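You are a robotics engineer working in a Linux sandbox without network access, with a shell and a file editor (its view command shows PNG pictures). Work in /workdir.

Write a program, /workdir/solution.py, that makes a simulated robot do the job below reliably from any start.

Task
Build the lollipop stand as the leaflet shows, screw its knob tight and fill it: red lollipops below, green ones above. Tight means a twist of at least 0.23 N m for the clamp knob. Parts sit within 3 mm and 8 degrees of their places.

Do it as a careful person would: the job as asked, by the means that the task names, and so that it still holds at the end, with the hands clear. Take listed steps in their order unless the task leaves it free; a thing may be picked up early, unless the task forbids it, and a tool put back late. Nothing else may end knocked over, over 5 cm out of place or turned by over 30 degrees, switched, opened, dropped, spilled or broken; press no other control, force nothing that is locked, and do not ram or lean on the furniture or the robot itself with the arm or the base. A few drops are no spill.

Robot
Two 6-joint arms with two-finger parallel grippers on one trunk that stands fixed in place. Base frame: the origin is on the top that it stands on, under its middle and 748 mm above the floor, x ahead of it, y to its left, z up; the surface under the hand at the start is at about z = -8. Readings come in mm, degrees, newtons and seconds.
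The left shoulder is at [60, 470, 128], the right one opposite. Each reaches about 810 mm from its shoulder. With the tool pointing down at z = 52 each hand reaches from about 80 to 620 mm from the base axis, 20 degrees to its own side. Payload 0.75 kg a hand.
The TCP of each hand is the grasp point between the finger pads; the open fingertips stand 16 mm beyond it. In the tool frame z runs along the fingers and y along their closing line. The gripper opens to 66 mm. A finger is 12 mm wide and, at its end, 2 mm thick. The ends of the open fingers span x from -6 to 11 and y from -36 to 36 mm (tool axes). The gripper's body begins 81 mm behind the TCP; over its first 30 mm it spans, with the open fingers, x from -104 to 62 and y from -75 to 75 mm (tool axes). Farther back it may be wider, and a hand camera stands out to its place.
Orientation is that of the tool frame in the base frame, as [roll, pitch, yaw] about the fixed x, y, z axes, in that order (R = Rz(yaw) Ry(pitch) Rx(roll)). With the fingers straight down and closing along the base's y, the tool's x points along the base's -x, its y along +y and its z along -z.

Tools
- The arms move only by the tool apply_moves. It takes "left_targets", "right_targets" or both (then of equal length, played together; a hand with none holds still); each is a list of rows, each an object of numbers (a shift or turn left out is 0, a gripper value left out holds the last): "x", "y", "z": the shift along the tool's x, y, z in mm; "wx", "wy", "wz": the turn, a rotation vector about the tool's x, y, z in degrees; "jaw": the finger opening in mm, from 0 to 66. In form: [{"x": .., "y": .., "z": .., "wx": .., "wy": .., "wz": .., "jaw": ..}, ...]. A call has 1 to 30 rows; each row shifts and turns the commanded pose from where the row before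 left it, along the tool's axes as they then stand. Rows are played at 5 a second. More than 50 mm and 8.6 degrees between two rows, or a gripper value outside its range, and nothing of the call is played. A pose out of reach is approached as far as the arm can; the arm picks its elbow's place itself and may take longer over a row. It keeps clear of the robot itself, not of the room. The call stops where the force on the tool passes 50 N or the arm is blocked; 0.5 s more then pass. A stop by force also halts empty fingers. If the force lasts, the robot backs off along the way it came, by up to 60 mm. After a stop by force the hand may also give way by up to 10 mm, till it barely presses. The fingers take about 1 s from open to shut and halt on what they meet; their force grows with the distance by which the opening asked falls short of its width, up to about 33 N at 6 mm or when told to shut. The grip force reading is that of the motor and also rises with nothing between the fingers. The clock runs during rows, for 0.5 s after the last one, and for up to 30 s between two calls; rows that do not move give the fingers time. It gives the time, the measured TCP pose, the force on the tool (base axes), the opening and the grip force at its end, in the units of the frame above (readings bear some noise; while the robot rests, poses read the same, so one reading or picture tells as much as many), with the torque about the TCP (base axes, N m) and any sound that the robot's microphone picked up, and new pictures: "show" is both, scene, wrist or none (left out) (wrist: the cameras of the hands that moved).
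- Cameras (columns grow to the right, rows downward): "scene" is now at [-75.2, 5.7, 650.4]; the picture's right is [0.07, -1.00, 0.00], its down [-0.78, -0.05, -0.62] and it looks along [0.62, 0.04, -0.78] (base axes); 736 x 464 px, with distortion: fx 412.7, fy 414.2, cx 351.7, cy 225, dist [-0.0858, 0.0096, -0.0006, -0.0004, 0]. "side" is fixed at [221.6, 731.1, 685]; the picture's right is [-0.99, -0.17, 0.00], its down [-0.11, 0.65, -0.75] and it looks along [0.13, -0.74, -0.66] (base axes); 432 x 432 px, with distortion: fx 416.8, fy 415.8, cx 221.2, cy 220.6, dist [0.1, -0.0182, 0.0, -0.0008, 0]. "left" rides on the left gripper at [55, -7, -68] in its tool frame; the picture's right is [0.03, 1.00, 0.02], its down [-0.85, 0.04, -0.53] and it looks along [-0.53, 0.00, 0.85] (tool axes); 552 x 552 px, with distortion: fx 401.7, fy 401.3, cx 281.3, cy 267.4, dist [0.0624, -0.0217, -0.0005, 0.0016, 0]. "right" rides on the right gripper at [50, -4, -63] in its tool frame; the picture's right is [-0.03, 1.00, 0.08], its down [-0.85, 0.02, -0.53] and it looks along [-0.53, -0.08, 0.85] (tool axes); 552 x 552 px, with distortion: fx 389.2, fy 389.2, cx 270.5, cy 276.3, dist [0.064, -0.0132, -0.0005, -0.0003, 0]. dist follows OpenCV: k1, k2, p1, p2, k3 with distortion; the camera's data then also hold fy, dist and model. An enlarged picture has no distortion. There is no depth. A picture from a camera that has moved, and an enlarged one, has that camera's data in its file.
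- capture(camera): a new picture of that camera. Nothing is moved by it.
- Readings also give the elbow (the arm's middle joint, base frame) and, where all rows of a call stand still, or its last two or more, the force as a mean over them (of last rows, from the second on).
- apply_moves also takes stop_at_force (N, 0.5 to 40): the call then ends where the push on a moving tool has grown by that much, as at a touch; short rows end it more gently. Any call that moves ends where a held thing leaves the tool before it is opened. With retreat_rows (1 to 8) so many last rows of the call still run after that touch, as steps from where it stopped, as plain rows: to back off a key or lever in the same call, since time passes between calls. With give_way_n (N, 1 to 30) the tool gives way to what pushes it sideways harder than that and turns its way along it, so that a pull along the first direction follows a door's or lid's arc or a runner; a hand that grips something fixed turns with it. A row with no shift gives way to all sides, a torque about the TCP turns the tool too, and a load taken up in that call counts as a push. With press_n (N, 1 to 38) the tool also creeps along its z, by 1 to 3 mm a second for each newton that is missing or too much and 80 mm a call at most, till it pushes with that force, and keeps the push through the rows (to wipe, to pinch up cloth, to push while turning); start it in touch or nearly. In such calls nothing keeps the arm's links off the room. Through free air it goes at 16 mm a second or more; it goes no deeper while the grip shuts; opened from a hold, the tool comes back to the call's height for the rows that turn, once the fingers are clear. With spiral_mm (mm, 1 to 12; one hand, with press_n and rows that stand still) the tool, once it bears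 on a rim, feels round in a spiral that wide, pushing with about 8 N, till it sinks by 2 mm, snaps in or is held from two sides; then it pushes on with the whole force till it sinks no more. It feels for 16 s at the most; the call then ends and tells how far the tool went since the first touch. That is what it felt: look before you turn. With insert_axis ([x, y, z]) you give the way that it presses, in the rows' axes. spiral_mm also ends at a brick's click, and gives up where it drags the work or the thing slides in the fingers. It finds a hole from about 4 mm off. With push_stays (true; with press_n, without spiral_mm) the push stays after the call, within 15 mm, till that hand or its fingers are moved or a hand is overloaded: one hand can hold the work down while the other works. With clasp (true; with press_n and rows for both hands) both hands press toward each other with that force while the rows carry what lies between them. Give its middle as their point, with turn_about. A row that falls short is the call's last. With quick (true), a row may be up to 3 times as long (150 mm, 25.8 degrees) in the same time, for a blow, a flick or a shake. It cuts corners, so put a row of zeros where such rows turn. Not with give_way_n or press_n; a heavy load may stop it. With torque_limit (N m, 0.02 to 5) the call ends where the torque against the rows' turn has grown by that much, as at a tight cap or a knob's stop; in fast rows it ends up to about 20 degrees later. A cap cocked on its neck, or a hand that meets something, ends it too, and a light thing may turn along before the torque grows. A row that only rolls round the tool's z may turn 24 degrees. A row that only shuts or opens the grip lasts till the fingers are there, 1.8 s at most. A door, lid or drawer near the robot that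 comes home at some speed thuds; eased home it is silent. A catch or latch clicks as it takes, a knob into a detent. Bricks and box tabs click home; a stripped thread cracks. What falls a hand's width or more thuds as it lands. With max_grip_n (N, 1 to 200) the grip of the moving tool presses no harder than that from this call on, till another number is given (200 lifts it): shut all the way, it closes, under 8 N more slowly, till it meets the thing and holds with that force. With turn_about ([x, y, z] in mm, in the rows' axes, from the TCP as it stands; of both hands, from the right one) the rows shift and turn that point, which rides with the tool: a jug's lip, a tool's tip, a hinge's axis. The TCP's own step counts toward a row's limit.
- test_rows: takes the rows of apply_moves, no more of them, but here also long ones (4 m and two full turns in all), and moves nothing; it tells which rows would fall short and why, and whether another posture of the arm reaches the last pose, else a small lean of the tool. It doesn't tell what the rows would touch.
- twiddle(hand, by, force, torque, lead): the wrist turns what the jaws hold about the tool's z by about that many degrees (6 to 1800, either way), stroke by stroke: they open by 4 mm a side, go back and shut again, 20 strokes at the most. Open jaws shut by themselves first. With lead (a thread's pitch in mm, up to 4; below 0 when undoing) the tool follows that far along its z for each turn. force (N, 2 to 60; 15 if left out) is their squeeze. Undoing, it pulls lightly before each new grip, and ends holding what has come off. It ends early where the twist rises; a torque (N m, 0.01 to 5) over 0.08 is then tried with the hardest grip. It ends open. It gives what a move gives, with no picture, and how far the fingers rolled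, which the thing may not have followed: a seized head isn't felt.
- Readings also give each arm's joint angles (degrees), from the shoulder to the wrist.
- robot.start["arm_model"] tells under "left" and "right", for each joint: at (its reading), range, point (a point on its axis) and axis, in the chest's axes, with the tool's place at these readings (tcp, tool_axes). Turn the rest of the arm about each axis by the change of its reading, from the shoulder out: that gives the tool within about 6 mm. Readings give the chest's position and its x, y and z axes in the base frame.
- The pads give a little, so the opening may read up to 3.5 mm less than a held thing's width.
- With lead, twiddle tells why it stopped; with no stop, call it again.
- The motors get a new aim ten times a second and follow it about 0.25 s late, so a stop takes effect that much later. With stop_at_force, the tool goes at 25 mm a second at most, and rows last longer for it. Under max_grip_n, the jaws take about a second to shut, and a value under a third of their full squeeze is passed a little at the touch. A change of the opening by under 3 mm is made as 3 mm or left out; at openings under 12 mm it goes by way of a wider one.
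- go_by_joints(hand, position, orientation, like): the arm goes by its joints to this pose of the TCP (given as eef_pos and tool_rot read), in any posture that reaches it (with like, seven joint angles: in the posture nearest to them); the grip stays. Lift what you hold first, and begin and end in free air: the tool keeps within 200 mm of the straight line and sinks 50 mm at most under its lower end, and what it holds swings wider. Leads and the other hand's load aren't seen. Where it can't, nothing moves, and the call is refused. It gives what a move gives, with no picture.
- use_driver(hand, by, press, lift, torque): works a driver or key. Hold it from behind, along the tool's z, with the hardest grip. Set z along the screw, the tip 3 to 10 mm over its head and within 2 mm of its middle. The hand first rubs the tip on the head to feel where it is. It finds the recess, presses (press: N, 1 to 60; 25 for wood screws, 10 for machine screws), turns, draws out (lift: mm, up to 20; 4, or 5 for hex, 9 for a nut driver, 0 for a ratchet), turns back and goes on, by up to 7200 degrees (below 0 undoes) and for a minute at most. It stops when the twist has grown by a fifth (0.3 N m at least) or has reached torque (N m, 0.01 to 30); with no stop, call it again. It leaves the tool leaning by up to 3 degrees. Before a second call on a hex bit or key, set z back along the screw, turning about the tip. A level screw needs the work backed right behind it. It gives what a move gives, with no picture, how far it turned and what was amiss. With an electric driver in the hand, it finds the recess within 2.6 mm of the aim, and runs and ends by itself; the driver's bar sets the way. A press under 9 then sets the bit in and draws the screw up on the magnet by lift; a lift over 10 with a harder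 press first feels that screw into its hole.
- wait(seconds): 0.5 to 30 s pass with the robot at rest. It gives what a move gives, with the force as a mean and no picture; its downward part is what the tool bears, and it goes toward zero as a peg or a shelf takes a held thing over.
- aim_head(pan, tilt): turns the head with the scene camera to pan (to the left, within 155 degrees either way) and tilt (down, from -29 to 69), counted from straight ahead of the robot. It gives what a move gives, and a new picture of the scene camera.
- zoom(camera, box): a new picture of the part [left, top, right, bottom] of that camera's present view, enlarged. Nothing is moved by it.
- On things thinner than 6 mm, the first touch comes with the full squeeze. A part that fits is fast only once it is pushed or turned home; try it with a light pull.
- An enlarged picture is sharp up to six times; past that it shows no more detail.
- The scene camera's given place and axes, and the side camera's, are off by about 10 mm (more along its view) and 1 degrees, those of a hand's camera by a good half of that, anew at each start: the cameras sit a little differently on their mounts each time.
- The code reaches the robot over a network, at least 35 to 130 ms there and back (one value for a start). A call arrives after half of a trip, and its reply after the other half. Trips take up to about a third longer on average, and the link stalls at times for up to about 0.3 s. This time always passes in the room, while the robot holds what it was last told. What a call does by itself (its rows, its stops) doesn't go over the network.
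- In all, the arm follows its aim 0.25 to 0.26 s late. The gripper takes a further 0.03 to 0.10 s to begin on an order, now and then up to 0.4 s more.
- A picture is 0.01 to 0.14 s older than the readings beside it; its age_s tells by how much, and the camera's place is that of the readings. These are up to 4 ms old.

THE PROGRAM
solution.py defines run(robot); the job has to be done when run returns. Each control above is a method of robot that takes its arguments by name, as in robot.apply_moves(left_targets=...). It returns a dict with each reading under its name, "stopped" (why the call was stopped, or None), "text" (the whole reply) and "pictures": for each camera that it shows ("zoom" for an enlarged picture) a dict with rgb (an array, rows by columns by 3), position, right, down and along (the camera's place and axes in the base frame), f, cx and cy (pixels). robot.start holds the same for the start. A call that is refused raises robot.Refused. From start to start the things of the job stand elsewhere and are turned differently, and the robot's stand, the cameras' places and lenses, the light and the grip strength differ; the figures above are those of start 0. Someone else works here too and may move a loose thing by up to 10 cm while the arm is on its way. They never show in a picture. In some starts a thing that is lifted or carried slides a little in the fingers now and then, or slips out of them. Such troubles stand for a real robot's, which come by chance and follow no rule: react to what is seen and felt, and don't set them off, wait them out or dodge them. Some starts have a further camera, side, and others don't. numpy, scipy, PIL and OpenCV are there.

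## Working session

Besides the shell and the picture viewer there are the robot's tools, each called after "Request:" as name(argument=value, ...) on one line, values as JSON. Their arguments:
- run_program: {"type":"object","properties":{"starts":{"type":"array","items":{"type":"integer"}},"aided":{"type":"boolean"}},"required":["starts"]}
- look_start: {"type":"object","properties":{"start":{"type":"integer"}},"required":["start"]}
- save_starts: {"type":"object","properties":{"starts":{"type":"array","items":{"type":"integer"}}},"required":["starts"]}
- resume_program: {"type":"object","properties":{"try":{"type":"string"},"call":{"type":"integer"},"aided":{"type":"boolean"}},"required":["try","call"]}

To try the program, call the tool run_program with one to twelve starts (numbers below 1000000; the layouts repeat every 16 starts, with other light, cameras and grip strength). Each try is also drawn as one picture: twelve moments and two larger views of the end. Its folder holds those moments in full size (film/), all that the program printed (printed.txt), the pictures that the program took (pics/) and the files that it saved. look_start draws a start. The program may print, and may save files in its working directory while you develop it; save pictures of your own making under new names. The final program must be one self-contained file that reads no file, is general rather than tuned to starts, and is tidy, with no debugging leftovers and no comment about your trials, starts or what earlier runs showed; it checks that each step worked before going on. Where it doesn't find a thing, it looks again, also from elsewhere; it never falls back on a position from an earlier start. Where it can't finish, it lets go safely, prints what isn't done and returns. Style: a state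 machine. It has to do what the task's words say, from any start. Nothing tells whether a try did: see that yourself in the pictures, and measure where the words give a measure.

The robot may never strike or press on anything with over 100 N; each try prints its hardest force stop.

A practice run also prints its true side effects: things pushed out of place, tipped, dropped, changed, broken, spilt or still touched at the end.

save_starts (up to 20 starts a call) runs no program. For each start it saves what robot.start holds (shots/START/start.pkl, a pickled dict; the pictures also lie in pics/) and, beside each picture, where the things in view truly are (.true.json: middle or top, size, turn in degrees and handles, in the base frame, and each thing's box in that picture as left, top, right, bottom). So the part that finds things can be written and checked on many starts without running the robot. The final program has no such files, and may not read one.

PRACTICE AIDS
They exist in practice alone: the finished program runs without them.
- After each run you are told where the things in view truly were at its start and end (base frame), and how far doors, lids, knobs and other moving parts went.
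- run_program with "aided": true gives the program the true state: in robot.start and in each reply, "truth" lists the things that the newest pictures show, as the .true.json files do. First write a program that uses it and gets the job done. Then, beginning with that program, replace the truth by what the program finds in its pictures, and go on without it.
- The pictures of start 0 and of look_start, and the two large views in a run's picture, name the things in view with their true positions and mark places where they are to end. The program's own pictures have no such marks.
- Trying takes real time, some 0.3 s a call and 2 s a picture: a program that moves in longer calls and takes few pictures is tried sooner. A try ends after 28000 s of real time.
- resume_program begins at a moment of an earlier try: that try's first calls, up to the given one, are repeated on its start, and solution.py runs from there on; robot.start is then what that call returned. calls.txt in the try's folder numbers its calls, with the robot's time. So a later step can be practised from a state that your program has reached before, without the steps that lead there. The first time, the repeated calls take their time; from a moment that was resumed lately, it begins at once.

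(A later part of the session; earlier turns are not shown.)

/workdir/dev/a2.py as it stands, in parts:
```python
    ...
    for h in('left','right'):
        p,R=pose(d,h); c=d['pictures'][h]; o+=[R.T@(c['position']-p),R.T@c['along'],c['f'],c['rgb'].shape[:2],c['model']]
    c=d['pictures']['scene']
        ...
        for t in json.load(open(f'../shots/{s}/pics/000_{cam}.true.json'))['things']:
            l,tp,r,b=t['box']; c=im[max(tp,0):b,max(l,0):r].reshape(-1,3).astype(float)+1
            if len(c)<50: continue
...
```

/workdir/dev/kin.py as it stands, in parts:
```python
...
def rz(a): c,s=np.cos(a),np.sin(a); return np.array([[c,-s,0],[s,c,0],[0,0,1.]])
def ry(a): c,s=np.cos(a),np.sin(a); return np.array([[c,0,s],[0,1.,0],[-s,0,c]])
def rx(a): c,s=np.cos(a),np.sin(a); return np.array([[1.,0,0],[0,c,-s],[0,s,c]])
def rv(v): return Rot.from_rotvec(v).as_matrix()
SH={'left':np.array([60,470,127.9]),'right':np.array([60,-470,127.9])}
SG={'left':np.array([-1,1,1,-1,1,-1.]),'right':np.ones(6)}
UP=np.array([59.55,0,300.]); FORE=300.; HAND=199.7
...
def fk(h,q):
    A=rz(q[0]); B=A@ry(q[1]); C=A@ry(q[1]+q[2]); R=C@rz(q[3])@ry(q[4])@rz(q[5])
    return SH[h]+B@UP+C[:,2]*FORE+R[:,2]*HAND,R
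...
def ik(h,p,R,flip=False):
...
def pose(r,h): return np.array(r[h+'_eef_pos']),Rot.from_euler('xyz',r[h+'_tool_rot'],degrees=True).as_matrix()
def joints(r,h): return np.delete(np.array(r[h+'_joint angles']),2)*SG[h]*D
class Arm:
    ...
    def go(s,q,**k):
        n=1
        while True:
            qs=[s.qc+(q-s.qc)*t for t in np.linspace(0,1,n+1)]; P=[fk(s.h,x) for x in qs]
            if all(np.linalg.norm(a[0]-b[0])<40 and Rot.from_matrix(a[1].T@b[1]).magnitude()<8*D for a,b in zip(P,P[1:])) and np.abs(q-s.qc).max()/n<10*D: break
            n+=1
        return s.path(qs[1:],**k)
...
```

View /workdir/dev/m.png

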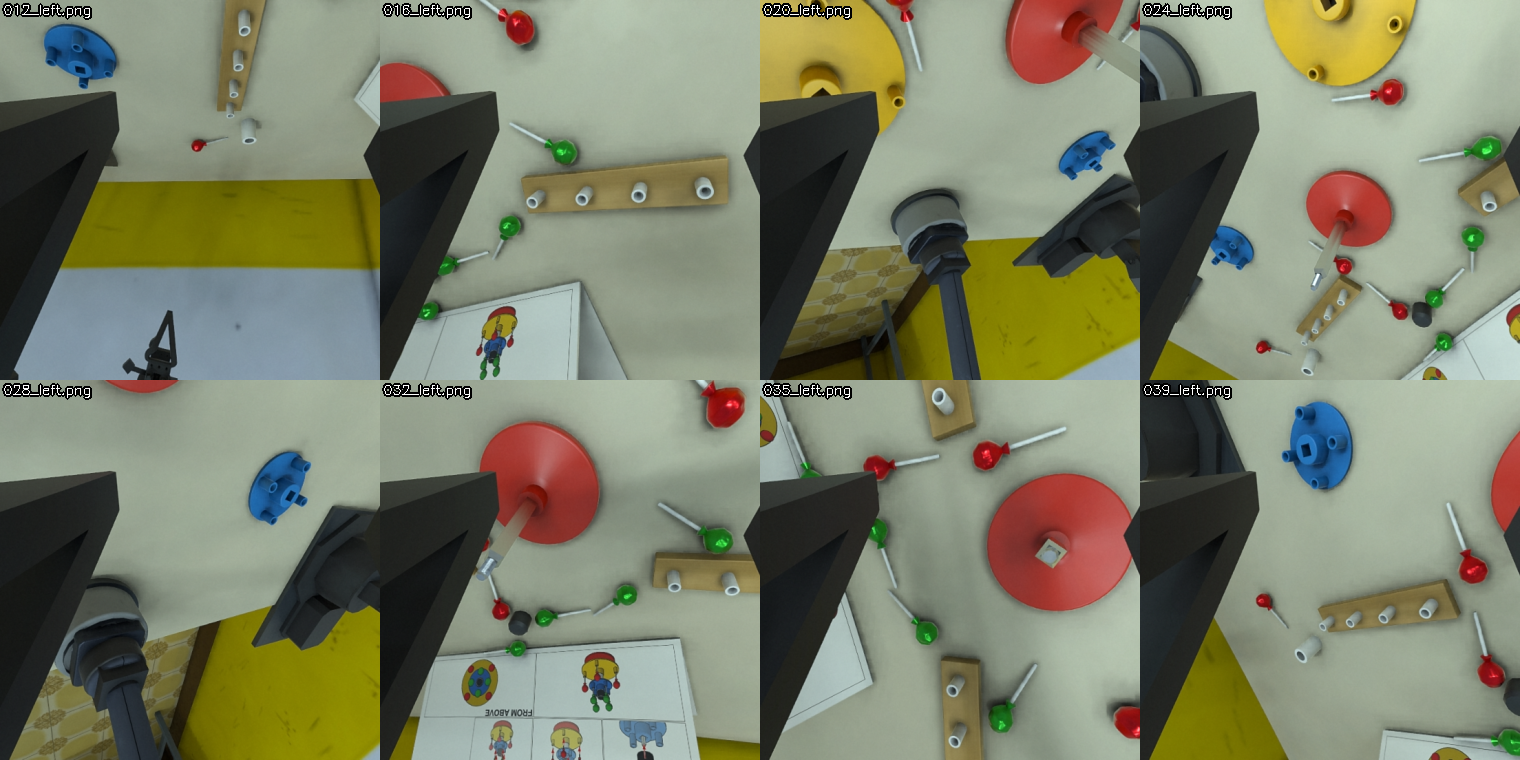

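```bash
cd /workdir/dev; sed -i "s/            l,tp,r,b=t\['box'\]/            if 'box' not in t: continue\n            l,tp,r,b=t['box']/; s/,c\['rgb'\].shape\[:2\],c\['model'\]\]/]/" a2.py; python3 a2.py
cat > cam.py <<'E'
from kin import *
import cv2
class View:
    def __init__(s,p):
        s.rgb=p['rgb']; s.t=np.array(p['position'],float); M=np.array([p['right'],p['down'],p['along']]).T
        u,_,v=np.linalg.svd(M); s.R=u@v; s.f=np.array([p['f'],p.get('fy',p['f'])]); s.c=np.array([p['cx'],p['cy']]); s.k=np.array(p.get('dist',np.zeros(5)),float)
    def dist(s,xy):
        x,y=xy[...,0],xy[...,1]; r=x*x+y*y; k=s.k; g=1+r*(k[0]+r*(k[1]+r*k[4]))
        return np.stack([x*g+2*k[2]*x*y+k[3]*(r+2*x*x),y*g+k[2]*(r+2*y*y)+2*k[3]*x*y],-1)
    def pix(s,d): return s.dist(d[...,:2]/d[...,2:])*s.f+s.c
    def local(s,uv):
        xd=(np.asarray(uv,float)-s.c)/s.f; x=xd.copy()
        for _ in range(12): x+=xd-s.dist(x)
        d=np.concatenate([x,np.ones(x.shape[:-1]+(1,))],-1); return d/np.linalg.norm(d,axis=-1,keepdims=True)
def score(rgb,col):
    c=cv2.GaussianBlur(rgb.astype(np.float32),(0,0),0.7)+6; R,G,B=c[...,0],c[...,1],c[...,2]
    return (R-G)/(R+G)/0.75 if col=='red' else (G-np.maximum(R,B))/(G+np.maximum(R,B))/0.45
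def heads(v,col):
    m=(score(v.rgb,col)>0.5).astype(np.uint8); out=[]; rng=np.random.default_rng(0)
    for c in cv2.findContours(m,cv2.RETR_EXTERNAL,cv2.CHAIN_APPROX_NONE)[0]:
        c=c[:,0].astype(float)
        if len(c)<22 or c.min()<1 or c[:,0].max()>m.shape[1]-2 or c[:,1].max()>m.shape[0]-2: continue
        d=v.local(c); i=rng.integers(0,len(d),(200,3)); n=np.cross(d[i[:,1]]-d[i[:,0]],d[i[:,2]]-d[i[:,0]]); n/=np.linalg.norm(n,axis=1,keepdims=True)+1e-12; n*=np.sign(n[:,2:])
        a=np.arccos(np.clip(n@d.T,-1,1)); a0=a[np.arange(200),i[:,0]]; tol=max(0.8,len(c)/100)/v.f[0]
        w=np.abs(a-a0[:,None])<tol; w=w[w.sum(1).argmax()]
        for _ in range(3):
            x=np.linalg.lstsq(d[w],np.ones(w.sum()),rcond=None)[0]; x/=np.linalg.norm(x); a=np.arccos(np.clip(d@x,-1,1)); r=a[w].mean(); w=np.abs(a-r)<1.5*tol
        if w.sum()>0.68*2*np.pi*r*v.f[0]/x[2]**1.5*0.9: out.append((x,r))
    return out
E
cat > a3.py <<'E'
from cam import *
import json,glob
from scipy.optimize import least_squares
np.set_printoptions(precision=2,suppress=True,linewidth=200)
for st in (3,14,6):
    log=pickle.load(open(f'../runs/005_start{st}/log.pkl','rb'))
    T=json.load(open(f'../shots/{st}/pics/000_scene.true.json'))['things']
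    z0=T[0]['foot_top_z'][0]; sc=T[0]['size'][0]/144
    sv=View(log[0][3]['pictures']['scene']); L=[];obs=[]
    for col in('red','green'):
        for x,r in heads(sv,col):
            d=sv.R@x; k=(z0+11.5*sc-sv.t[2])/d[2]; P=sv.t+k*d
            if 8<r*k<15 and min(np.linalg.norm(P-t['centre']) for t in T if t['name']==col+' lollipop')<50: obs.append(('scene',-1,len(L),x,r)); L.append((col,P))
    poses=[]
    for t,h,qc,r in log:
        if t!='pose': continue
        v=View(r['pictures'][h]); p,R=pose(r,h)
        poses.append(dict(h=h,qc=qc,q=joints(r,h),p=p,R=R,t=v.t,Rc=v.R,F=r[h+'_force'],M=r[h+'_ft_torque']))
        for col in('red','green'):
            for x,a in heads(v,col):
                e=sorted((np.arccos((v.R@x)@(P-v.t)/np.linalg.norm(P-v.t)),i) for i,(c,P) in enumerate(L) if c==col and 0.8<a*np.linalg.norm(P-v.t)/(11.5*sc)<1.15)
                if e and e[0][0]<8*D and (len(e)<2 or e[1][0]>e[0][0]+3*D): obs.append((h,len(poses)-1,e[0][1],x,a))
    print(st,len(L),len(obs))
    pickle.dump((L,obs,poses,sv.t,sv.R,z0,sc,T),open(f'obs{st}.pkl','wb'))
E
python3 a3.py
```

```text
0 [ 56.8   -6.36 -68.69] [-0.53 -0.    0.85] 401.7 [ 50.57  -5.61 -62.88] [-0.53 -0.09  0.85] 389.2 412.7 -0.0858 radial [3.8, 51.5]
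1 [ 55.54  -3.69 -66.64] [-0.53  0.08  0.85] 408.8 [ 50.42   7.21 -63.72] [-0.58 -0.    0.81] 411.5 374.7 -0.1008 radial [-5.5, 64.5]
2 [ 47.22  -7.66 -64.39] [-0.52  0.05  0.85] 462.9 [ 56.78   5.67 -67.48] [-0.61 -0.07  0.79] 426.4 354.3 -0.0723 radial [-18.5, 66.9]
3 [ 53.69  -4.54 -68.4 ] [-0.52  0.1   0.85] 405.0 [ 46.92   6.07 -63.57] [-0.54  0.01  0.84] 422.4 375.8 -0.103 radial [1.4, 61.9]
4 [ 50.7   -0.2  -65.69] [-0.52  0.05  0.85] 388.5 [ 54.17  -0.01 -64.04] [-0.57 -0.05  0.82] 441.6 389.1 -0.1145 radial [0.1, 58.2]
5 [ 58.21   2.08 -68.78] [-0.51  0.02  0.86] 430.8 [ 46.9    1.83 -63.37] [-0.57 -0.1   0.82] 411.6 422.0 -0.0931 radial [14.1, 60.7]
6 [ 55.99   3.12 -65.38] [-0.63  0.06  0.78] 393.9 [ 50.52  -1.58 -68.16] [-0.51 -0.03  0.86] 468.5 409.5 -0.0735 radial [-12.5, 60.0]
7 [ 48.8    2.5  -64.89] [-0.55  0.1   0.83] 472.3 [ 53.27   6.4  -67.76] [-0.52 -0.02  0.85] 459.2 344.0 -0.0914 radial [2.3, 55.7]
8 [ 48.67  -0.24 -64.3 ] [-0.53 -0.03  0.85] 479.0 [ 52.38   6.99 -65.85] [-0.54 -0.03  0.84] 487.7 421.2 -0.0929 radial [-8.6, 56.9]
9 [ 56.08   2.01 -69.11] [-0.63  0.04  0.77] 473.6 [ 45.23   2.95 -62.66] [-0.63 -0.04  0.78] 414.0 412.8 -0.1071 radial [-1.5, 60.7]
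11 [ 57.4   -5.97 -67.88] [-0.61  0.04  0.79] 381.7 [ 49.62  -2.39 -67.96] [-0.53 -0.02  0.85] 415.6 395.3 -0.0841 radial [9.6, 58.8]
12 [ 56.29  -3.78 -68.55] [-0.62  0.05  0.79] 466.1 [ 44.36  -2.8  -61.61] [-0.59 -0.02  0.81] 449.4 358.7 -0.1147 radial [5.0, 56.4]
13 [ 55.66   1.92 -69.11] [-0.54 -0.02  0.84] 466.9 [ 53.65   1.99 -65.46] [-0.59 -0.02  0.81] 403.3 373.4 -0.089 radial [-3.1, 55.0]
14 [ 44.73  -6.65 -64.02] [-0.62  0.02  0.78] 416.9 [ 50.44   4.5  -62.74] [-0.63  0.01  0.77] 404.3 381.4 -0.0897 radial [-7.4, 61.1]
15 [ 52.09  -2.15 -64.38] [-0.54 -0.01  0.84] 410.2 [ 52.53  -2.51 -65.28] [-0.64 -0.09  0.77] 471.9 311.5 -0.0859 radial [-0.6, 59.4]
large tier 22 max [143. 174. 215.] r/g [1.09 1.12 1.2  1.29 1.35] b/g [0.06 0.18 0.27 0.37 0.39] b/r [0.06 0.23 0.35]
small tier 22 max [ 99. 125. 163.] r/g [0.38 0.46 0.56 0.63 0.67] b/g [1.56 1.64 1.74 1.89 1.95] b/r [2.45 3.16 4.48]
red lollipop 100 max [ 87.  111.5 160. ] r/g [ 3.1   3.78  5.29  7.65 17.71] b/g [0.14 0.53 1.08 1.55 3.  ] b/r [0.02 0.19 0.36]
green lollipop 107 max [ 60.   87.5 124. ] r/g [0.25 0.29 0.39 0.45 0.61] b/g [0.19 0.25 0.34 0.42 0.52] b/r [0.37 0.89 1.42]
lollipop stand foot 35 max [102. 144. 188.] r/g [2.02 2.73 3.18 3.79 3.94] b/g [0.65 0.67 0.97 1.28 1.37] b/r [0.2  0.31 0.44]
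lollipop holder 63 max [ 62. 105. 169.] r/g [1.1  1.17 1.24 1.3  1.4 ] b/g [0.59 0.63 0.72 0.78 0.82] b/r [0.46 0.58 0.65]
3 5 63
14 7 102
6 8 135
```

```bash
cd /workdir/dev; sed -i 's/if w.sum()>0.68\*2/if w.sum()>0.5*2/; s/len(c)\/100/len(c)\/80/' cam.py; python3 a3.py; cat > a4.py <<'E'
from cam import *
from scipy.optimize import least_squares
import sys
np.set_printoptions(precision=2,suppress=True,linewidth=200)
def grav(h,q):
    A=rz(q[0]); B=A@ry(q[1]); C=A@ry(q[1]+q[2]); E=C@rz(q[3]); F=E@ry(q[4]); R=F@rz(q[5])
    e=B@UP; w=e+C[:,2]*FORE
    ms=[(0.79,B@[22,0,207],1),(0.32,e+C[:,2]*106,2),(0.41,e+C[:,2]*251,3),(0.115,w+F[:,2]*47,4),(0.25,w+R[:,2]*91,5),(0.42,w+R@[-34,0,94],5),(0.17,w+R[:,2]*140,5)]
    ax=[(A[:,2],0*e),(B[:,1],0*e),(C[:,1],e),(C[:,2],w),(E[:,1],w),(R[:,2],w)]
    return np.array([sum(a@np.cross(p-o,[0,0,-9.81e-3*m]) for m,p,k in ms if k>=j) for j,(a,o) in enumerate(ax)])
for st in (3,14,6):
    L,obs,poses,ts,Rs,z0,sc,T=pickle.load(open(f'obs{st}.pkl','rb'))
    for P in poses:
        P['q']=ik(P['h'],P['p'],P['R']); P['g']=grav(P['h'],P['q']); P['ct']=P['R'].T@(P['t']-P['p']); P['cR']=P['R'].T@P['Rc']
        P['e']=(P['qc']-P['q'])/D
    for h in SH:
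        print(h,'mount std',np.std([P['ct'] for P in poses if P['h']==h],0),np.std([Rot.from_matrix(P['cR']).as_rotvec()/D for P in poses if P['h']==h],0))
    for name,(sg,sb,se) in dict(off=(1e-3,1e-3,1e-3),sag=(3,1e-3,1e-3),back=(3,1,1e-3),dirn=(3,1,1)).items():
        n=len(L); sig=np.r_[[10]*3,[1]*3,np.tile(np.r_[[3]*6,[5]*3,[.6]*3,[sg]*6,[sb]*6,[se]*6],2),np.tile([30,30,0.5],n)]
        def res(x,raw=False):
            out=[]; C=[]
            for P in poses:
                a=x[6:36] if P['h']=='left' else x[36:66]
                p,R=fk(P['h'],P['q']+D*(a[:6]+a[12:18]*P['g']+a[18:24]*np.tanh(P['g']/0.05)+a[24:30]*P['e']))
                C.append((p+R@(P['ct']+a[6:9]),R@rv(a[9:12]*D)@P['cR']))
            C.append((ts+x[:3],rv(x[3:6]*D)@Rs))
            for h,i,l,d,ang in obs:
                t,R=C[i]; v=R.T@(L[l][1]+x[66+3*l:69+3*l]-t); out.append((v-d*(v@d)))
            out=np.array(out)
            if raw: return out
            out=out/0.5; k=np.linalg.norm(out,axis=1,keepdims=True)+1e-9
            return np.r_[(out*np.sqrt(4*np.log1p(k*k/4))/k).ravel() if rob else out.ravel()/5,x/sig]
        rob=False; x=least_squares(res,np.zeros(len(sig)),x_scale=sig,max_nfev=6).x
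        rob=True; x=least_squares(res,x,x_scale=sig,max_nfev=20).x
        e=np.linalg.norm(res(x,True),axis=1)
        print(st,name,'res',np.percentile(e,[50,75,90,100]),'scene',x[:6])
        if name!='off':
          for a in(x[6:36],x[36:66]): print('    off',a[:6],'cam',a[6:12],'sag',a[13:18],'back',a[19:24],a[24:30] if name=='dirn' else '')
E
python3 a4.py
```

```text
3 5 126
14 7 186
6 8 228
left mount std [0.13 0.12 0.14] [0.06 0.06 0.04]
right mount std [0.14 0.18 0.17] [0.06 0.06 0.03]
3 off res [  0.46   0.7    0.96 125.16] scene [  3.95  -1.22 -12.14   1.53   0.29  -0.35]
3 sag res [  0.45   0.62   0.9  125.23] scene [  4.82  -2.17 -11.97   1.57   0.31  -0.26]
    off [-1.62  1.12 -2.12  3.5  -0.81  0.85] cam [-0.21 -0.34 -1.97  0.02  0.07  0.03] sag [-0.03  0.2   0.05 -0.21 -1.76] back [ 0. -0. -0.  0. -0.] 
    off [ 0.04  0.41  0.34 -1.7  -0.76  5.  ] cam [-3.73  9.   -5.78 -0.28  0.33  0.09] sag [-0.02 -0.01 -0.13 -0.    0.09] back [ 0.  0. -0.  0.  0.] 
3 back res [  0.45   0.62   0.89 125.25] scene [  4.73  -2.13 -11.98   1.56   0.31  -0.26]
    off [-1.63  1.01 -1.89  3.5  -0.8   0.84] cam [-0.24 -0.37 -1.99  0.01  0.07  0.04] sag [-0.03  0.19  0.07 -0.24 -1.54] back [ 0.11 -0.21 -0.01  0.01 -0.01] 
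    off [ 0.04  0.37  0.23 -1.71 -0.76  5.  ] cam [-3.73  8.98 -5.96 -0.27  0.34  0.09] sag [-0.02  0.   -0.06 -0.11 -0.38] back [ 0.04  0.03 -0.05  0.02  0.05] 
3 dirn res [  0.41   0.58   0.9  125.44] scene [  5.41  -2.03 -11.7    1.56   0.33  -0.22]
    off [-1.58  0.99 -1.83  3.52 -0.78  0.85] cam [-0.06 -0.46 -1.94  0.    0.06  0.03] sag [-0.03  0.17  0.08 -0.23 -0.76] back [ 0.11 -0.2  -0.01  0.01 -0.07] [ 0.01 -0.02 -0.05  0.02  0.01  0.11]
    off [ 0.04  0.48 -0.05 -1.73 -0.75  4.98] cam [-3.86  8.61 -5.92 -0.31  0.37  0.09] sag [-0.02  0.05 -0.02 -0.16 -1.  ] back [ 0.05 -0.01 -0.07  0.02  0.09] [ 0.07  0.    0.   -0.03  0.    0.01]
left mount std [0.17 0.14 0.12] [0.08 0.08 0.04]
right mount std [0.17 0.14 0.16] [0.06 0.06 0.03]
14 off res [ 0.51  0.78  1.27 89.98] scene [16.53  5.04  2.58  0.24 -0.54 -0.97]
14 sag res [ 0.49  0.81  1.18 89.52] scene [15.7   3.98  2.77  0.32 -0.55 -0.99]
    off [-1.39  0.07  0.05  1.93 -2.8   0.15] cam [-9.84 -5.98  8.54  0.05 -0.29  0.08] sag [ 0.01  0.08 -0.08 -0.27  0.59] back [ 0.  0. -0. -0.  0.] 
    off [-0.22  0.27  0.01 -1.66  1.7  -0.32] cam [ 1.17  8.35 -0.22  0.54 -0.14 -0.11] sag [-0.   -0.08  0.12  0.17  0.78] back [ 0.  0. -0.  0. -0.] 
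14 back res [ 0.5   0.8   1.14 89.54] scene [15.56  4.    2.87  0.32 -0.56 -1.  ]
    off [-1.4   0.08  0.01  1.93 -2.79  0.15] cam [-9.86 -6.01  8.53  0.05 -0.28  0.08] sag [ 0.01  0.08 -0.05 -0.26 -0.43] back [ 0.01  0.   -0.01 -0.    0.08] 
    off [-0.23  0.23  0.01 -1.66  1.7  -0.32] cam [ 1.2   8.34 -0.45  0.54 -0.12 -0.11] sag [-0.   -0.08  0.18  0.11  0.94] back [ 0.03  0.   -0.03  0.01  0.  ] 
14 dirn res [ 0.44  0.77  1.16 89.59] scene [15.43  3.42  2.46  0.34 -0.61 -1.01]
    off [-1.4   0.15 -0.15  1.95 -2.77  0.16] cam [-9.93 -6.05  8.45  0.04 -0.27  0.09] sag [ 0.01  0.1  -0.07 -0.18  0.43] back [ 0.02 -0.02 -0.02 -0.01  0.02] [-0.03 -0.   -0.01 -0.04  0.06  0.06]
    off [-0.28  0.15 -0.4  -1.66  1.71 -0.35] cam [ 1.29  8.39 -0.2   0.54 -0.14 -0.11] sag [ 0.    0.03  0.19 -0.01  0.27] back [ 0.02 -0.04 -0.02  0.02  0.09] [ 0.04 -0.01  0.04  0.01  0.05  0.04]
left mount std [0.2  0.14 0.18] [0.05 0.06 0.04]
right mount std [0.13 0.14 0.14] [0.05 0.05 0.03]
6 off res [0.47 0.67 0.95 5.29] scene [ -4.98   6.11 -10.32   0.61  -0.53  -0.9 ]
6 sag res [0.43 0.65 0.89 5.23] scene [ -5.48   6.2  -10.51   0.59  -0.54  -0.9 ]
    off [ 0.09 -0.37 -0.43 -1.51  0.58  3.49] cam [ 5.33 -0.33 -2.45 -0.04  0.52  0.13] sag [ 0.02  0.09  0.15 -0.05  0.63] back [-0. -0.  0. -0.  0.] 
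    off [-0.87  0.01  0.43  1.35  2.15  0.85] cam [ 3.02  3.07  1.2  -0.4   0.26 -0.02] sag [ 0.01 -0.1   0.06  0.12 -0.35] back [ 0.  0. -0. -0. -0.] 
6 back res [0.43 0.62 0.92 5.3 ] scene [ -5.47   6.77 -10.59   0.56  -0.54  -0.91]
    off [ 0.09 -0.38 -0.38 -1.51  0.54  3.5 ] cam [ 5.4  -0.23 -2.5  -0.03  0.5   0.14] sag [ 0.02  0.11  0.05 -0.06 -1.57] back [-0.04 -0.04  0.04 -0.    0.15] 
    off [-0.87  0.03  0.34  1.35  2.17  0.85] cam [ 3.02  3.07  1.19 -0.4   0.26 -0.02] sag [ 0.01 -0.09  0.07  0.14  0.17] back [ 0.    0.04 -0.01 -0.01 -0.05] 
6 dirn res [0.42 0.59 0.93 5.14] scene [ -6.02   6.87 -10.03   0.55  -0.55  -0.9 ]
    off [ 0.1  -0.39 -0.44 -1.51  0.57  3.5 ] cam [ 5.75 -0.21 -2.82 -0.02  0.47  0.15] sag [ 0.02  0.12  0.04 -0.16 -1.28] back [-0.04 -0.05  0.04  0.    0.13] [-0.01 -0.01 -0.01  0.05  0.01  0.06]
    off [-0.85  0.04  0.26  1.33  2.19  0.86] cam [ 3.17  3.1   0.96 -0.39  0.25 -0.02] sag [ 0.   -0.08  0.04  0.11  0.01] back [ 0.    0.03 -0.   -0.01 -0.03] [-0.05 -0.02 -0.01  0.02  0.02  0.01]
```

```bash
cd /workdir/dev; cat >> kin.py <<'E'
def jac(h,q):
    A=rz(q[0]); B=A@ry(q[1]); C=A@ry(q[1]+q[2]); E=C@rz(q[3]); F=E@ry(q[4]); R=F@rz(q[5])
    e=B@UP; w=e+C[:,2]*FORE; p=w+R[:,2]*HAND
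    ax=[(A[:,2],0*e),(B[:,1],0*e),(C[:,1],e),(C[:,2],w),(E[:,1],w),(R[:,2],w)]
    return np.array([np.r_[np.cross(a,p-o),a] for a,o in ax]).T
E
cat > a1.py <<'E'
from kin import *
np.set_printoptions(precision=2,suppress=True,linewidth=200,floatmode='fixed',sign=' ')
log=pickle.load(open(f'../runs/005_start3/log.pkl','rb'))
F=[l for l in log if l[0]=='fric']
for i,(_,h,qc,r) in enumerate(F[:56]):
    q=ik(h,*pose(r,h)); J=jac(h,q); tau=-J.T@np.r_[np.array(r[h+'_force'])/1000,r[h+'_ft_torque']]
    print(i//14,(q-qc)/D,tau[:3],pose(r,h)[0]-fk(h,qc)[0])
E
python3 a1.py
```

```text
0 [-0.30 -0.76  0.49  0.20  0.16 -0.32] [-0.10 -0.11 -1.31] [-0.48 -3.74  3.30]
0 [-0.17 -0.66  0.44  0.11  0.06  0.04] [-0.43 -0.07 -1.83] [-0.66 -2.78  2.80]
0 [-0.41 -0.52  0.38  0.14  0.11 -0.24] [ 0.13 -1.33 -3.49] [ 0.96 -3.51  2.00]
0 [-0.37 -0.50  0.46  0.14  0.02 -0.25] [ 0.01 -0.68 -3.00] [ 0.79 -3.23  1.50]
0 [-0.31 -0.39  0.27  0.14  0.09 -0.14] [ 0.16 -0.87 -3.03] [ 0.63 -2.55  1.60]
0 [-0.31 -0.44  0.32  0.14  0.09 -0.09] [ 0.18 -1.13 -3.13] [ 0.57 -2.76  1.70]
0 [-0.01 -0.50  0.36  0.11 -0.02 -0.14] [ 0.24 -0.72 -2.73] [-1.27 -1.45  2.00]
0 [ 0.07 -0.42  0.22  0.11  0.03 -0.11] [ 0.05 -0.51 -1.96] [-1.61 -0.83  2.10]
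0 [ 0.02 -0.39  0.14  0.17  0.00 -0.11] [ 0.16 -0.34 -1.56] [-1.24 -0.61  2.30]
0 [-0.10 -0.40  0.23  0.17 -0.08 -0.18] [-0.21  0.44  0.30] [-0.46 -1.08  1.90]
0 [-0.05 -0.37  0.19  0.08 -0.12 -0.09] [-0.59  0.52  0.68] [-0.38 -0.74  1.90]
0 [ 0.11 -0.36  0.17  0.11  0.02 -0.08] [ 0.05 -0.74 -2.25] [-1.70 -0.40  1.90]
0 [ 0.15 -0.37  0.18  0.11  0.02 -0.08] [ 0.31 -0.20 -1.81] [-2.01 -0.25  1.90]
0 [ 0.03 -0.38  0.22  0.11 -0.00 -0.06] [ 0.21  0.21 -0.61] [-1.22 -0.79  1.80]
1 [-0.05 -0.37  0.15  0.14 -0.07 -0.13] [-0.43 -0.51 -2.49] [-0.59 -0.70  2.03]
1 [-0.05 -0.62  0.20  0.14 -0.11 -0.13] [-0.22  0.45 -0.96] [-0.85 -1.09  3.75]
1 [-0.07 -0.68  0.28  0.28 -0.41 -0.13] [-0.07  0.34 -0.71] [-0.71 -0.28  3.78]
1 [-0.04 -0.25  0.22  0.21  0.00 -0.11] [-0.25 -0.88 -3.39] [-0.96 -0.67  0.81]
1 [-0.01 -0.50  0.25  0.18 -0.17 -0.09] [ 0.06  1.04 -0.02] [-1.01 -0.54  2.55]
1 [-0.06 -0.77  0.28  0.29 -0.35 -0.13] [-0.38  1.61  1.68] [-0.95 -0.51  4.48]
1 [-0.06 -0.52  0.28  0.29 -0.35 -0.13] [-0.48 -0.26 -0.76] [-0.71 -0.14  2.55]
1 [-0.07 -0.27  0.25  0.29  0.04 -0.13] [-0.37 -0.48 -1.81] [-1.16 -0.87  0.81]
1 [-0.06 -0.00  0.22  0.12 -0.05 -0.15] [-0.35  0.78  1.82] [-0.21 -0.38 -1.12]
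1 [-0.06  0.30  0.35  0.12 -0.24 -0.15] [-0.04  0.67  3.20] [ 0.25  0.31 -4.15]
1 [-0.05  0.49  0.45  0.12 -0.27 -0.14] [ 0.08 -1.36 -0.64] [ 0.31  0.50 -6.07]
1 [-0.09  0.81  0.27  0.12  0.20 -0.18] [ 0.13 -0.78  0.74] [ 0.28 -0.09 -7.60]
1 [-0.04  1.01  0.34  0.10  0.04 -0.13] [ 0.12 -0.89  0.03] [ 0.45  0.72 -9.52]
1 [-0.01  1.00  0.30  0.09 -0.03 -0.10] [-0.26 -1.40  0.58] [ 0.43  1.14 -9.24]
2 [-0.04  0.61  0.19  0.11 -0.35 -0.13] [-0.28  0.26  2.63] [ 1.00  1.61 -5.64]
2 [-0.03  0.52  0.40  0.12 -0.36 -0.11] [ 0.14  1.42  4.52] [ 0.48  1.08 -6.05]
2 [ 0.02  0.24  0.71  0.06 -0.57 -0.08] [-0.06  0.46  3.68] [-0.04  0.55 -5.55]
2 [-0.01  0.32  0.39  0.10 -0.08 -0.10] [ 0.16 -1.41 -1.08] [-0.35 -0.06 -4.46]
2 [-0.00  0.32  0.14  0.07 -0.21 -0.10] [-0.09  0.58  3.10] [ 0.33  0.92 -3.17]
2 [-0.00  0.32 -0.11  0.07 -0.21 -0.10] [ 0.26  0.72  2.49] [ 0.73  1.51 -1.89]
2 [-0.01  0.29  0.19  0.10 -0.09 -0.10] [ 0.04 -0.54  0.09] [-0.07  0.42 -3.17]
2 [-0.03  0.29  0.43  0.13  0.05 -0.12] [ 0.10 -1.25 -1.26] [-0.65 -0.56 -4.46]
2 [-0.13  0.29  0.39  0.15  0.12 -0.21] [-0.06 -1.74 -2.36] [-0.14 -1.05 -4.25]
2 [-0.16  0.24  0.38  0.23  0.13 -0.23] [ 0.13 -1.75 -2.36] [-0.22 -1.12 -3.75]
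2 [-0.17  0.29  0.38  0.23 -0.03 -0.24] [ 0.31 -1.05 -0.60] [ 0.20 -0.59 -4.14]
2 [-0.16  0.26  0.67  0.23 -0.04 -0.23] [-0.12 -1.41 -1.70] [-0.27 -1.26 -5.44]
2 [-0.15  0.26  0.89  0.20 -0.16 -0.23] [-0.05 -1.77 -0.92] [-0.34 -1.42 -6.65]
2 [-0.13  0.26  0.58  0.22 -0.18 -0.20] [-0.10 -2.09 -2.51] [-0.01 -0.48 -5.05]
3 [-0.10  0.34  0.45 -0.19 -0.07 -0.25] [ 0.31 -0.71  0.69] [ 1.03 -1.03 -4.96]
3 [-0.09  0.24  0.60 -0.14 -0.24 -0.16] [ 0.00 -0.32  1.20] [ 0.77 -0.88 -4.98]
3 [-0.11  0.26  0.57 -0.02 -0.42 -0.20] [-0.28  0.29  2.59] [ 1.01 -0.13 -4.92]
3 [-0.11  0.29  0.49 -0.16 -0.37 -0.24] [ 0.03 -0.28  0.78] [ 1.46 -0.27 -4.77]
3 [-0.08  0.26  0.54 -0.29 -0.39 -0.25] [ 0.16 -0.66  0.59] [ 1.60 -0.51 -4.84]
3 [-0.09  0.23  0.60 -0.29 -0.45 -0.18] [ 0.26 -0.68  0.56] [ 1.64 -0.55 -4.92]
3 [-0.09  0.31  0.47  0.39  0.07 -0.25] [ 0.00 -2.02 -2.22] [-1.00 -0.41 -4.74]
3 [-0.08  0.21  0.44  0.49  0.05 -0.19] [-0.28 -0.58  0.30] [-1.44 -0.17 -3.87]
3 [-0.05  0.28  0.35  0.49  0.11 -0.15] [ 0.02 -1.07 -0.50] [-1.49  0.07 -3.92]
3 [-0.10  0.26  0.16  0.45  0.21 -0.07] [-0.10 -1.43 -2.69] [-1.03 -0.08 -2.78]
3 [-0.04  0.25 -0.06  0.34  0.27 -0.01] [-0.00 -1.05 -0.89] [-0.87  0.27 -1.66]
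3 [-0.09  0.32 -0.10  0.33  0.28 -0.04] [ 0.14 -0.16  0.39] [-0.41  0.22 -1.95]
3 [-0.08  0.28 -0.05  0.30  0.15 -0.11] [ 0.57  0.30  2.06] [-0.25  0.37 -1.96]
3 [-0.05  0.23  0.12  0.23 -0.20 -0.16] [-0.20  0.84  2.89] [ 0.11  0.93 -2.38]
```

```bash
cd /workdir; cat dev/kin.py > solution.py; cat >> solution.py <<'E'
np.set_printoptions(precision=2,suppress=True,linewidth=200,floatmode='fixed',sign=' ')
def run(robot):
    h='right'; a=Arm(robot,h)
    a.go(ik(h,np.array([300,-100,240.]),ry(np.pi)))
    f=open('out.txt','w')
    def mv(tag,rows,**k):
        r=robot.apply_moves(right_targets=rows,**k)
        for w in rows: a.cmd=(a.cmd[0]+a.cmd[1]@[w.get(c,0) for c in 'xyz'],a.cmd[1]@rv(D*np.array([w.get('w'+c,0) for c in 'xyz'])))
        p,R=pose(r,h)
        print(tag,p-a.cmd[0],(ik(h,p,R)-ik(h,*a.cmd))/D,r[h+'_force'],r[h+'_ft_torque'],file=f)
    for i in range(5): mv('tiny',[{'x':0.001}])
    for i in range(14): mv('0.3',[{'x':0.15,'y':-0.25}])
    for i in range(6):
        mv('+10',[{'x':10}]); mv('-10',[{'x':-10}])
    for i in range(6):
        mv('+-10',[{'z':-10},{'z':5},{'z':3},{'z':2},{}])
    for i in range(6):
        mv('slow',[{'z':-5,'y':5},{'z':-5,'y':5}]+[{'z':1,'y':-1}]*10)
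    for i in range(3): mv('jaw',[{'jaw':66}])
    for i in range(3): mv('jaw',[{'jaw':40-10*i}])
    for i in range(3): mv('jawz',[{'jaw':40-10*i,'z':0.01}])
    f.close()
E
```

```text
(no output)
```

Request:
run_program(starts=[1])

```text
start 1: the program ran to its end; ended at 66 s after 53 calls; force stops 0; side effects: none; picture: runs/006_start1/film.png
truly, at the start (base frame, mm): large tier middle [171.0, 301.0, 6.0], turned -102.0 degrees; small tier middle [156.0, -27.0, 6.0], turned 27.0 degrees; spacer sleeve middle [70.0, -274.0, 13.0], turned -40.0 degrees; red lollipop middle [71.0, 129.0, 1.0], turned 108.0 degrees; green lollipop middle [392.0, 245.0, 9.0], turned -80.0 degrees; green lollipop middle [616.0, 427.0, 1.0], turned -91.0 degrees; red lollipop middle [348.0, 68.0, 7.0], turned -147.0 degrees; green lollipop middle [602.0, 149.0, 28.0], turned 45.0 degrees; red lollipop middle [295.0, -94.0, 1.0], turned 32.0 degrees; green lollipop middle [149.0, 145.0, 1.0], turned -21.0 degrees; red lollipop middle [508.0, 4.0, 1.0], turned -4.0 degrees; clamp knob middle [292.0, -224.0, 6.0], turned 35.0 degrees; lollipop holder middle [434.0, 288.0, 11.0], turned -96.0 degrees; lollipop holder middle [375.0, -108.0, 14.0], turned -92.0 degrees
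truly, at the end (base frame, mm): large tier middle [171.0, 301.0, 6.0], turned -102.0 degrees; small tier middle [156.0, -27.0, 6.0], turned 27.0 degrees; spacer sleeve middle [70.0, -274.0, 13.0], turned -40.0 degrees; red lollipop middle [71.0, 129.0, 1.0], turned 108.0 degrees; green lollipop middle [392.0, 245.0, 9.0], turned -80.0 degrees; green lollipop middle [616.0, 427.0, 1.0], turned -91.0 degrees; red lollipop middle [348.0, 68.0, 7.0], turned -147.0 degrees; green lollipop middle [602.0, 149.0, 28.0], turned 45.0 degrees; red lollipop middle [295.0, -94.0, 1.0], turned 32.0 degrees; green lollipop middle [149.0, 145.0, 1.0], turned -21.0 degrees; red lollipop middle [508.0, 4.0, 1.0], turned -4.0 degrees; clamp knob middle [292.0, -224.0, 6.0], turned 35.0 degrees; lollipop holder middle [375.0, -108.0, 14.0], turned -92.0 degrees; lollipop stand foot middle [295.0, 107.0, 66.0], turned -89.0 degrees; lollipop holder middle [434.0, 288.0, 11.0], turned -96.0 degrees; leaflet middle [645.0, 11.0, 118.0], turned -108.0 degrees
```

```bash
cd /workdir; cat runs/006*/out.txt
```

```text
tiny [-1.80 -1.00 -3.80] [ 0.37 -0.15  0.96 -0.55 -0.33  0.20] [-6.6, -10.1, -7.2] [0.3, -0.09, 0.05]
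tiny [-1.70 -1.00 -3.80] [ 0.36 -0.14  0.94 -0.55 -0.32  0.19] [-6.5, -10.1, -6.9] [0.27, -0.07, 0.05]
tiny [-1.70 -1.00 -3.80] [ 0.36 -0.14  0.94 -0.55 -0.32  0.19] [-6.9, -9.3, -6.9] [0.29, -0.03, 0.0]
tiny [-1.70 -1.00 -3.80] [ 0.36 -0.14  0.94 -0.55 -0.32  0.19] [-5.7, -10.9, -6.5] [0.25, -0.06, 0.05]
tiny [-1.70 -1.00 -3.80] [ 0.36 -0.14  0.94 -0.55 -0.32  0.19] [-7.0, -10.1, -6.5] [0.28, -0.06, 0.03]
0.3 [-1.55 -0.75 -3.80] [ 0.36 -0.07  0.84 -0.55 -0.29  0.19] [-7.5, -9.6, -6.1] [0.29, -0.06, 0.03]
0.3 [-1.40 -0.50 -3.80] [ 0.37 -0.00  0.74 -0.55 -0.26  0.20] [-6.4, -10.3, -5.9] [0.24, -0.07, 0.02]
0.3 [-1.25 -0.25 -3.80] [ 0.37  0.06  0.64 -0.55 -0.22  0.20] [-6.5, -10.1, -6.0] [0.27, -0.07, 0.02]
0.3 [-1.10  0.00 -3.80] [ 0.37  0.13  0.54 -0.55 -0.19  0.20] [-6.6, -10.0, -6.5] [0.24, -0.07, 0.03]
0.3 [-0.95  0.25 -3.80] [ 0.37  0.20  0.44 -0.55 -0.16  0.20] [-6.3, -9.9, -6.7] [0.24, -0.06, 0.01]
0.3 [-0.80  0.50 -3.80] [ 0.37  0.26  0.35 -0.55 -0.13  0.20] [-2.5, -2.6, -1.6] [0.15, -0.02, 0.05]
0.3 [-0.65  0.75 -3.80] [ 0.37  0.33  0.25 -0.55 -0.10  0.20] [-1.9, -3.0, -2.6] [0.15, -0.03, 0.03]
0.3 [-0.50  1.00 -3.80] [ 0.37  0.40  0.15 -0.55 -0.07  0.20] [-2.0, -3.6, -1.6] [0.17, -0.01, 0.05]
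0.3 [-0.35  1.25 -3.80] [ 0.37  0.46  0.05 -0.55 -0.03  0.20] [-2.5, -4.0, -1.6] [0.19, 0.0, 0.04]
0.3 [-0.20  1.50 -3.80] [ 0.38  0.53 -0.05 -0.55 -0.00  0.21] [-1.7, -4.0, -2.2] [0.19, -0.02, 0.0]
0.3 [-0.15  1.75 -3.80] [ 0.39  0.58 -0.12 -0.55  0.02  0.22] [0.4, 2.0, 0.8] [0.06, 0.05, -0.03]
0.3 [ 0.00  2.00 -3.80] [ 0.39  0.65 -0.22 -0.55  0.05  0.22] [1.4, 1.7, 0.8] [0.02, 0.05, 0.04]
0.3 [ 0.15  2.25 -3.80] [ 0.39  0.71 -0.32 -0.55  0.09  0.22] [1.4, 1.4, 0.8] [0.07, 0.07, 0.03]
0.3 [ 0.40  2.50 -3.80] [ 0.38  0.79 -0.43 -0.55  0.12  0.21] [1.2, 2.0, 1.0] [0.05, 0.01, 0.03]
+10 [ 2.40  3.10 -9.60] [ 0.19  1.74 -0.68 -0.54  0.38  0.12] [6.8, 12.2, 5.5] [-0.21, 0.17, 0.0]
-10 [-0.50  0.10 -5.50] [ 0.37  0.49  0.35 -0.68  0.04  0.39] [-4.1, -7.9, -5.5] [0.26, -0.03, -0.01]
+10 [ 2.60  2.60 -8.70] [ 0.24  1.67 -0.75 -0.77  0.50 -0.05] [7.5, 10.0, 5.9] [-0.23, 0.16, 0.04]
-10 [-1.00  0.20 -5.80] [ 0.46  0.50  0.38 -0.73  0.07  0.47] [-5.5, -7.1, -6.6] [0.25, -0.08, -0.02]
+10 [ 2.40  3.00 -9.30] [ 0.29  1.71 -0.69 -0.76  0.40 -0.00] [7.1, 11.8, 5.0] [-0.2, 0.16, 0.03]
-10 [-1.40  0.20 -6.40] [ 0.50  0.44  0.59 -0.73 -0.07  0.51] [-4.0, -7.4, -6.4] [0.29, -0.1, -0.02]
+10 [ 2.40  2.30 -9.60] [ 0.22  1.67 -0.58 -0.73  0.46 -0.06] [8.2, 12.7, 6.1] [-0.2, 0.17, 0.05]
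-10 [-0.50 -0.70 -5.60] [ 0.35  0.29  0.66 -0.77 -0.13  0.36] [-5.2, -7.2, -6.1] [0.25, -0.05, -0.01]
+10 [ 2.70  2.00 -9.30] [ 0.21  1.62 -0.56 -0.82  0.44 -0.09] [7.4, 12.2, 5.2] [-0.2, 0.15, 0.02]
-10 [-1.30 -0.10 -5.00] [ 0.48  0.32  0.50 -0.77  0.00  0.39] [-4.8, -8.7, -6.4] [0.27, -0.06, 0.0]
+10 [ 2.10  2.30 -8.70] [ 0.25  1.49 -0.49 -0.71  0.33 -0.04] [7.2, 11.2, 4.6] [-0.2, 0.17, -0.01]
-10 [-0.60 -0.50 -5.20] [ 0.38  0.33  0.53 -0.77 -0.03  0.38] [-5.4, -9.1, -6.3] [0.28, -0.08, -0.03]
+-10 [ 0.40  0.90 -0.30] [ 0.36  0.40 -0.52 -0.75  0.36  0.36] [2.1, 3.5, 5.6] [-0.2, 0.19, 0.01]
+-10 [ 0.50  1.10 -0.40] [ 0.36  0.44 -0.57 -0.75  0.37  0.36] [1.7, 3.3, 4.2] [-0.15, 0.17, 0.02]
+-10 [ 0.50  1.00 -0.20] [ 0.36  0.43 -0.59 -0.75  0.40  0.35] [1.8, 3.6, 4.9] [-0.16, 0.22, 0.0]
+-10 [ 0.40  0.90 -0.30] [ 0.38  0.46 -0.62 -0.81  0.48  0.38] [1.8, 3.9, 5.7] [-0.2, 0.16, -0.01]
+-10 [ 0.40  0.90 -0.50] [ 0.35  0.50 -0.64 -0.72  0.51  0.35] [2.7, 4.1, 4.8] [-0.18, 0.19, -0.03]
+-10 [ 0.40  0.90 -0.40] [ 0.35  0.50 -0.66 -0.72  0.53  0.35] [2.1, 4.2, 5.1] [-0.19, 0.22, -0.04]
slow [ 1.30  3.70 -9.60] [ 0.46  1.81 -0.82 -0.75  0.55  0.36] [7.6, 12.8, 5.0] [-0.19, 0.2, 0.01]
slow [ 0.90  3.60 -9.70] [ 0.49  1.74 -0.70 -0.75  0.50  0.39] [7.5, 13.3, 5.3] [-0.19, 0.19, 0.02]
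slow [ 0.60  4.40 -9.40] [ 0.58  1.87 -0.94 -0.75  0.62  0.48] [7.9, 12.4, 5.5] [-0.18, 0.17, 0.02]
slow [ 0.70  3.80 -9.70] [ 0.53  1.75 -0.72 -0.75  0.50  0.33] [8.3, 12.4, 5.2] [-0.2, 0.19, 0.0]
slow [ 0.90  3.40 -9.60] [ 0.48  1.71 -0.66 -0.75  0.50  0.38] [7.5, 12.2, 5.3] [-0.19, 0.14, -0.02]
slow [ 0.60  4.30 -9.70] [ 0.57  1.84 -0.84 -0.75  0.55  0.48] [8.2, 12.7, 5.2] [-0.18, 0.2, 0.03]
jaw [ 0.60  4.20 -9.80] [ 0.57  1.82 -0.79 -0.75  0.52  0.47] [7.3, 11.7, 5.6] [-0.21, 0.19, -0.03]
jaw [ 0.60  4.20 -9.80] [ 0.57  1.82 -0.79 -0.75  0.52  0.47] [8.8, 12.9, 5.1] [-0.2, 0.22, -0.02]
jaw [ 0.60  4.20 -9.80] [ 0.57  1.82 -0.79 -0.75  0.52  0.47] [8.2, 12.9, 5.1] [-0.22, 0.2, 0.0]
jaw [ 1.60  3.80 -9.60] [ 0.42  1.69 -0.65 -0.73  0.27  0.33] [7.3, 12.1, 4.9] [-0.23, 0.12, -0.01]
jaw [ 2.00  3.50 -9.60] [ 0.39  1.64 -0.57 -0.82  0.19  0.29] [5.7, 8.4, 2.1] [0.01, 0.1, 0.02]
jaw [ 1.50  3.60 -9.60] [ 0.42  1.64 -0.57 -0.73  0.25  0.33] [3.3, 5.0, -0.4] [0.18, -0.22, 0.01]
jawz [ 1.80  3.40 -9.59] [ 0.43  1.66 -0.61 -0.87  0.29  0.32] [4.3, 7.3, 1.9] [0.03, 0.07, 0.02]
jawz [ 2.20  3.10 -9.48] [ 0.43  1.68 -0.65 -1.01  0.35  0.40] [7.4, 10.4, 4.5] [-0.02, 0.09, 0.0]
jawz [ 1.80  3.10 -9.57] [ 0.41  1.61 -0.52 -0.87  0.26  0.30] [2.8, 5.3, 0.5] [0.19, -0.24, -0.02]
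```

```bash
cd /workdir; cat dev/kin.py > solution.py; cat >> solution.py <<'E'
def run(robot):
    rng=np.random.default_rng(0); log=[]
    A={h:Arm(robot,h) for h in SH}
    def strip(r): return {k:v for k,v in r.items() if k!='pictures'}
    def both(tag,qs):
        rows={}
        for h,a in A.items():
            rows[h+'_targets']=[]
            for q in qs[h]:
                p,R=fk(h,q); d=a.cmd[1].T@(p-a.cmd[0]); w=Rot.from_matrix(a.cmd[1].T@R).as_rotvec()/D
                rows[h+'_targets'].append(dict(zip(('x','y','z','wx','wy','wz'),map(float,[*d,*w])))); a.cmd=(p,R); a.qc=q
        r=robot.apply_moves(**rows); log.append((tag,{h:A[h].qc for h in A},strip(r)))
    for P,tilt in [((330,300,260),0),((300,200,230),40),((420,250,240),-30),((280,420,200),20)]:
        for h,a in A.items():
            s=1 if h=='left' else -1
            p=np.array(P,float)*[1,s,1]; R=rx(-s*tilt*D)@ry(np.pi); q=ik(h,p,R)
            t=time.time()
            r=robot.go_by_joints(hand=h,position=list(p),orientation=list(Rot.from_matrix(R).as_euler('xyz',degrees=True)),like=list(np.insert(q*SG[h]/D,2,0)))
            print(r['t'],time.time()-t,r['stopped'])
            a.cmd=(p,R); a.qc=q
        log.append(('gbj',{h:A[h].qc for h in A},strip(r)))
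        q0={h:A[h].qc for h in A}
        for i in range(14):
            both('big',{h:list(np.linspace(A[h].qc,q0[h]+rng.uniform(-3,3,6)*D,4)[1:]) for h in A})
        for i in range(10):
            both('bigz',{h:(l:=list(np.linspace(A[h].qc,q0[h]+rng.uniform(-3,3,6)*D,4)[1:]))+[l[-1]]*2 for h in A})
        for i in range(10):
            both('small',{h:[A[h].qc+rng.uniform(-.6,.6,6)*D] for h in A})
        for i in range(4):
            c={h:q0[h]+rng.uniform(-.5,.5,6)*D for h in A}
            both('pre',{h:list(np.linspace(A[h].qc,c[h],4)[1:]) for h in A})
            both('dith',{h:[c[h]+np.array([.2,1.05,-.56,.25,.3,.25])*D*(-1)**k*m for k,m in enumerate(np.linspace(3.,.7,18))]+[c[h]] for h in A})
    pickle.dump(log,open('log.pkl','wb'))
E
```

```text
(no output)
```

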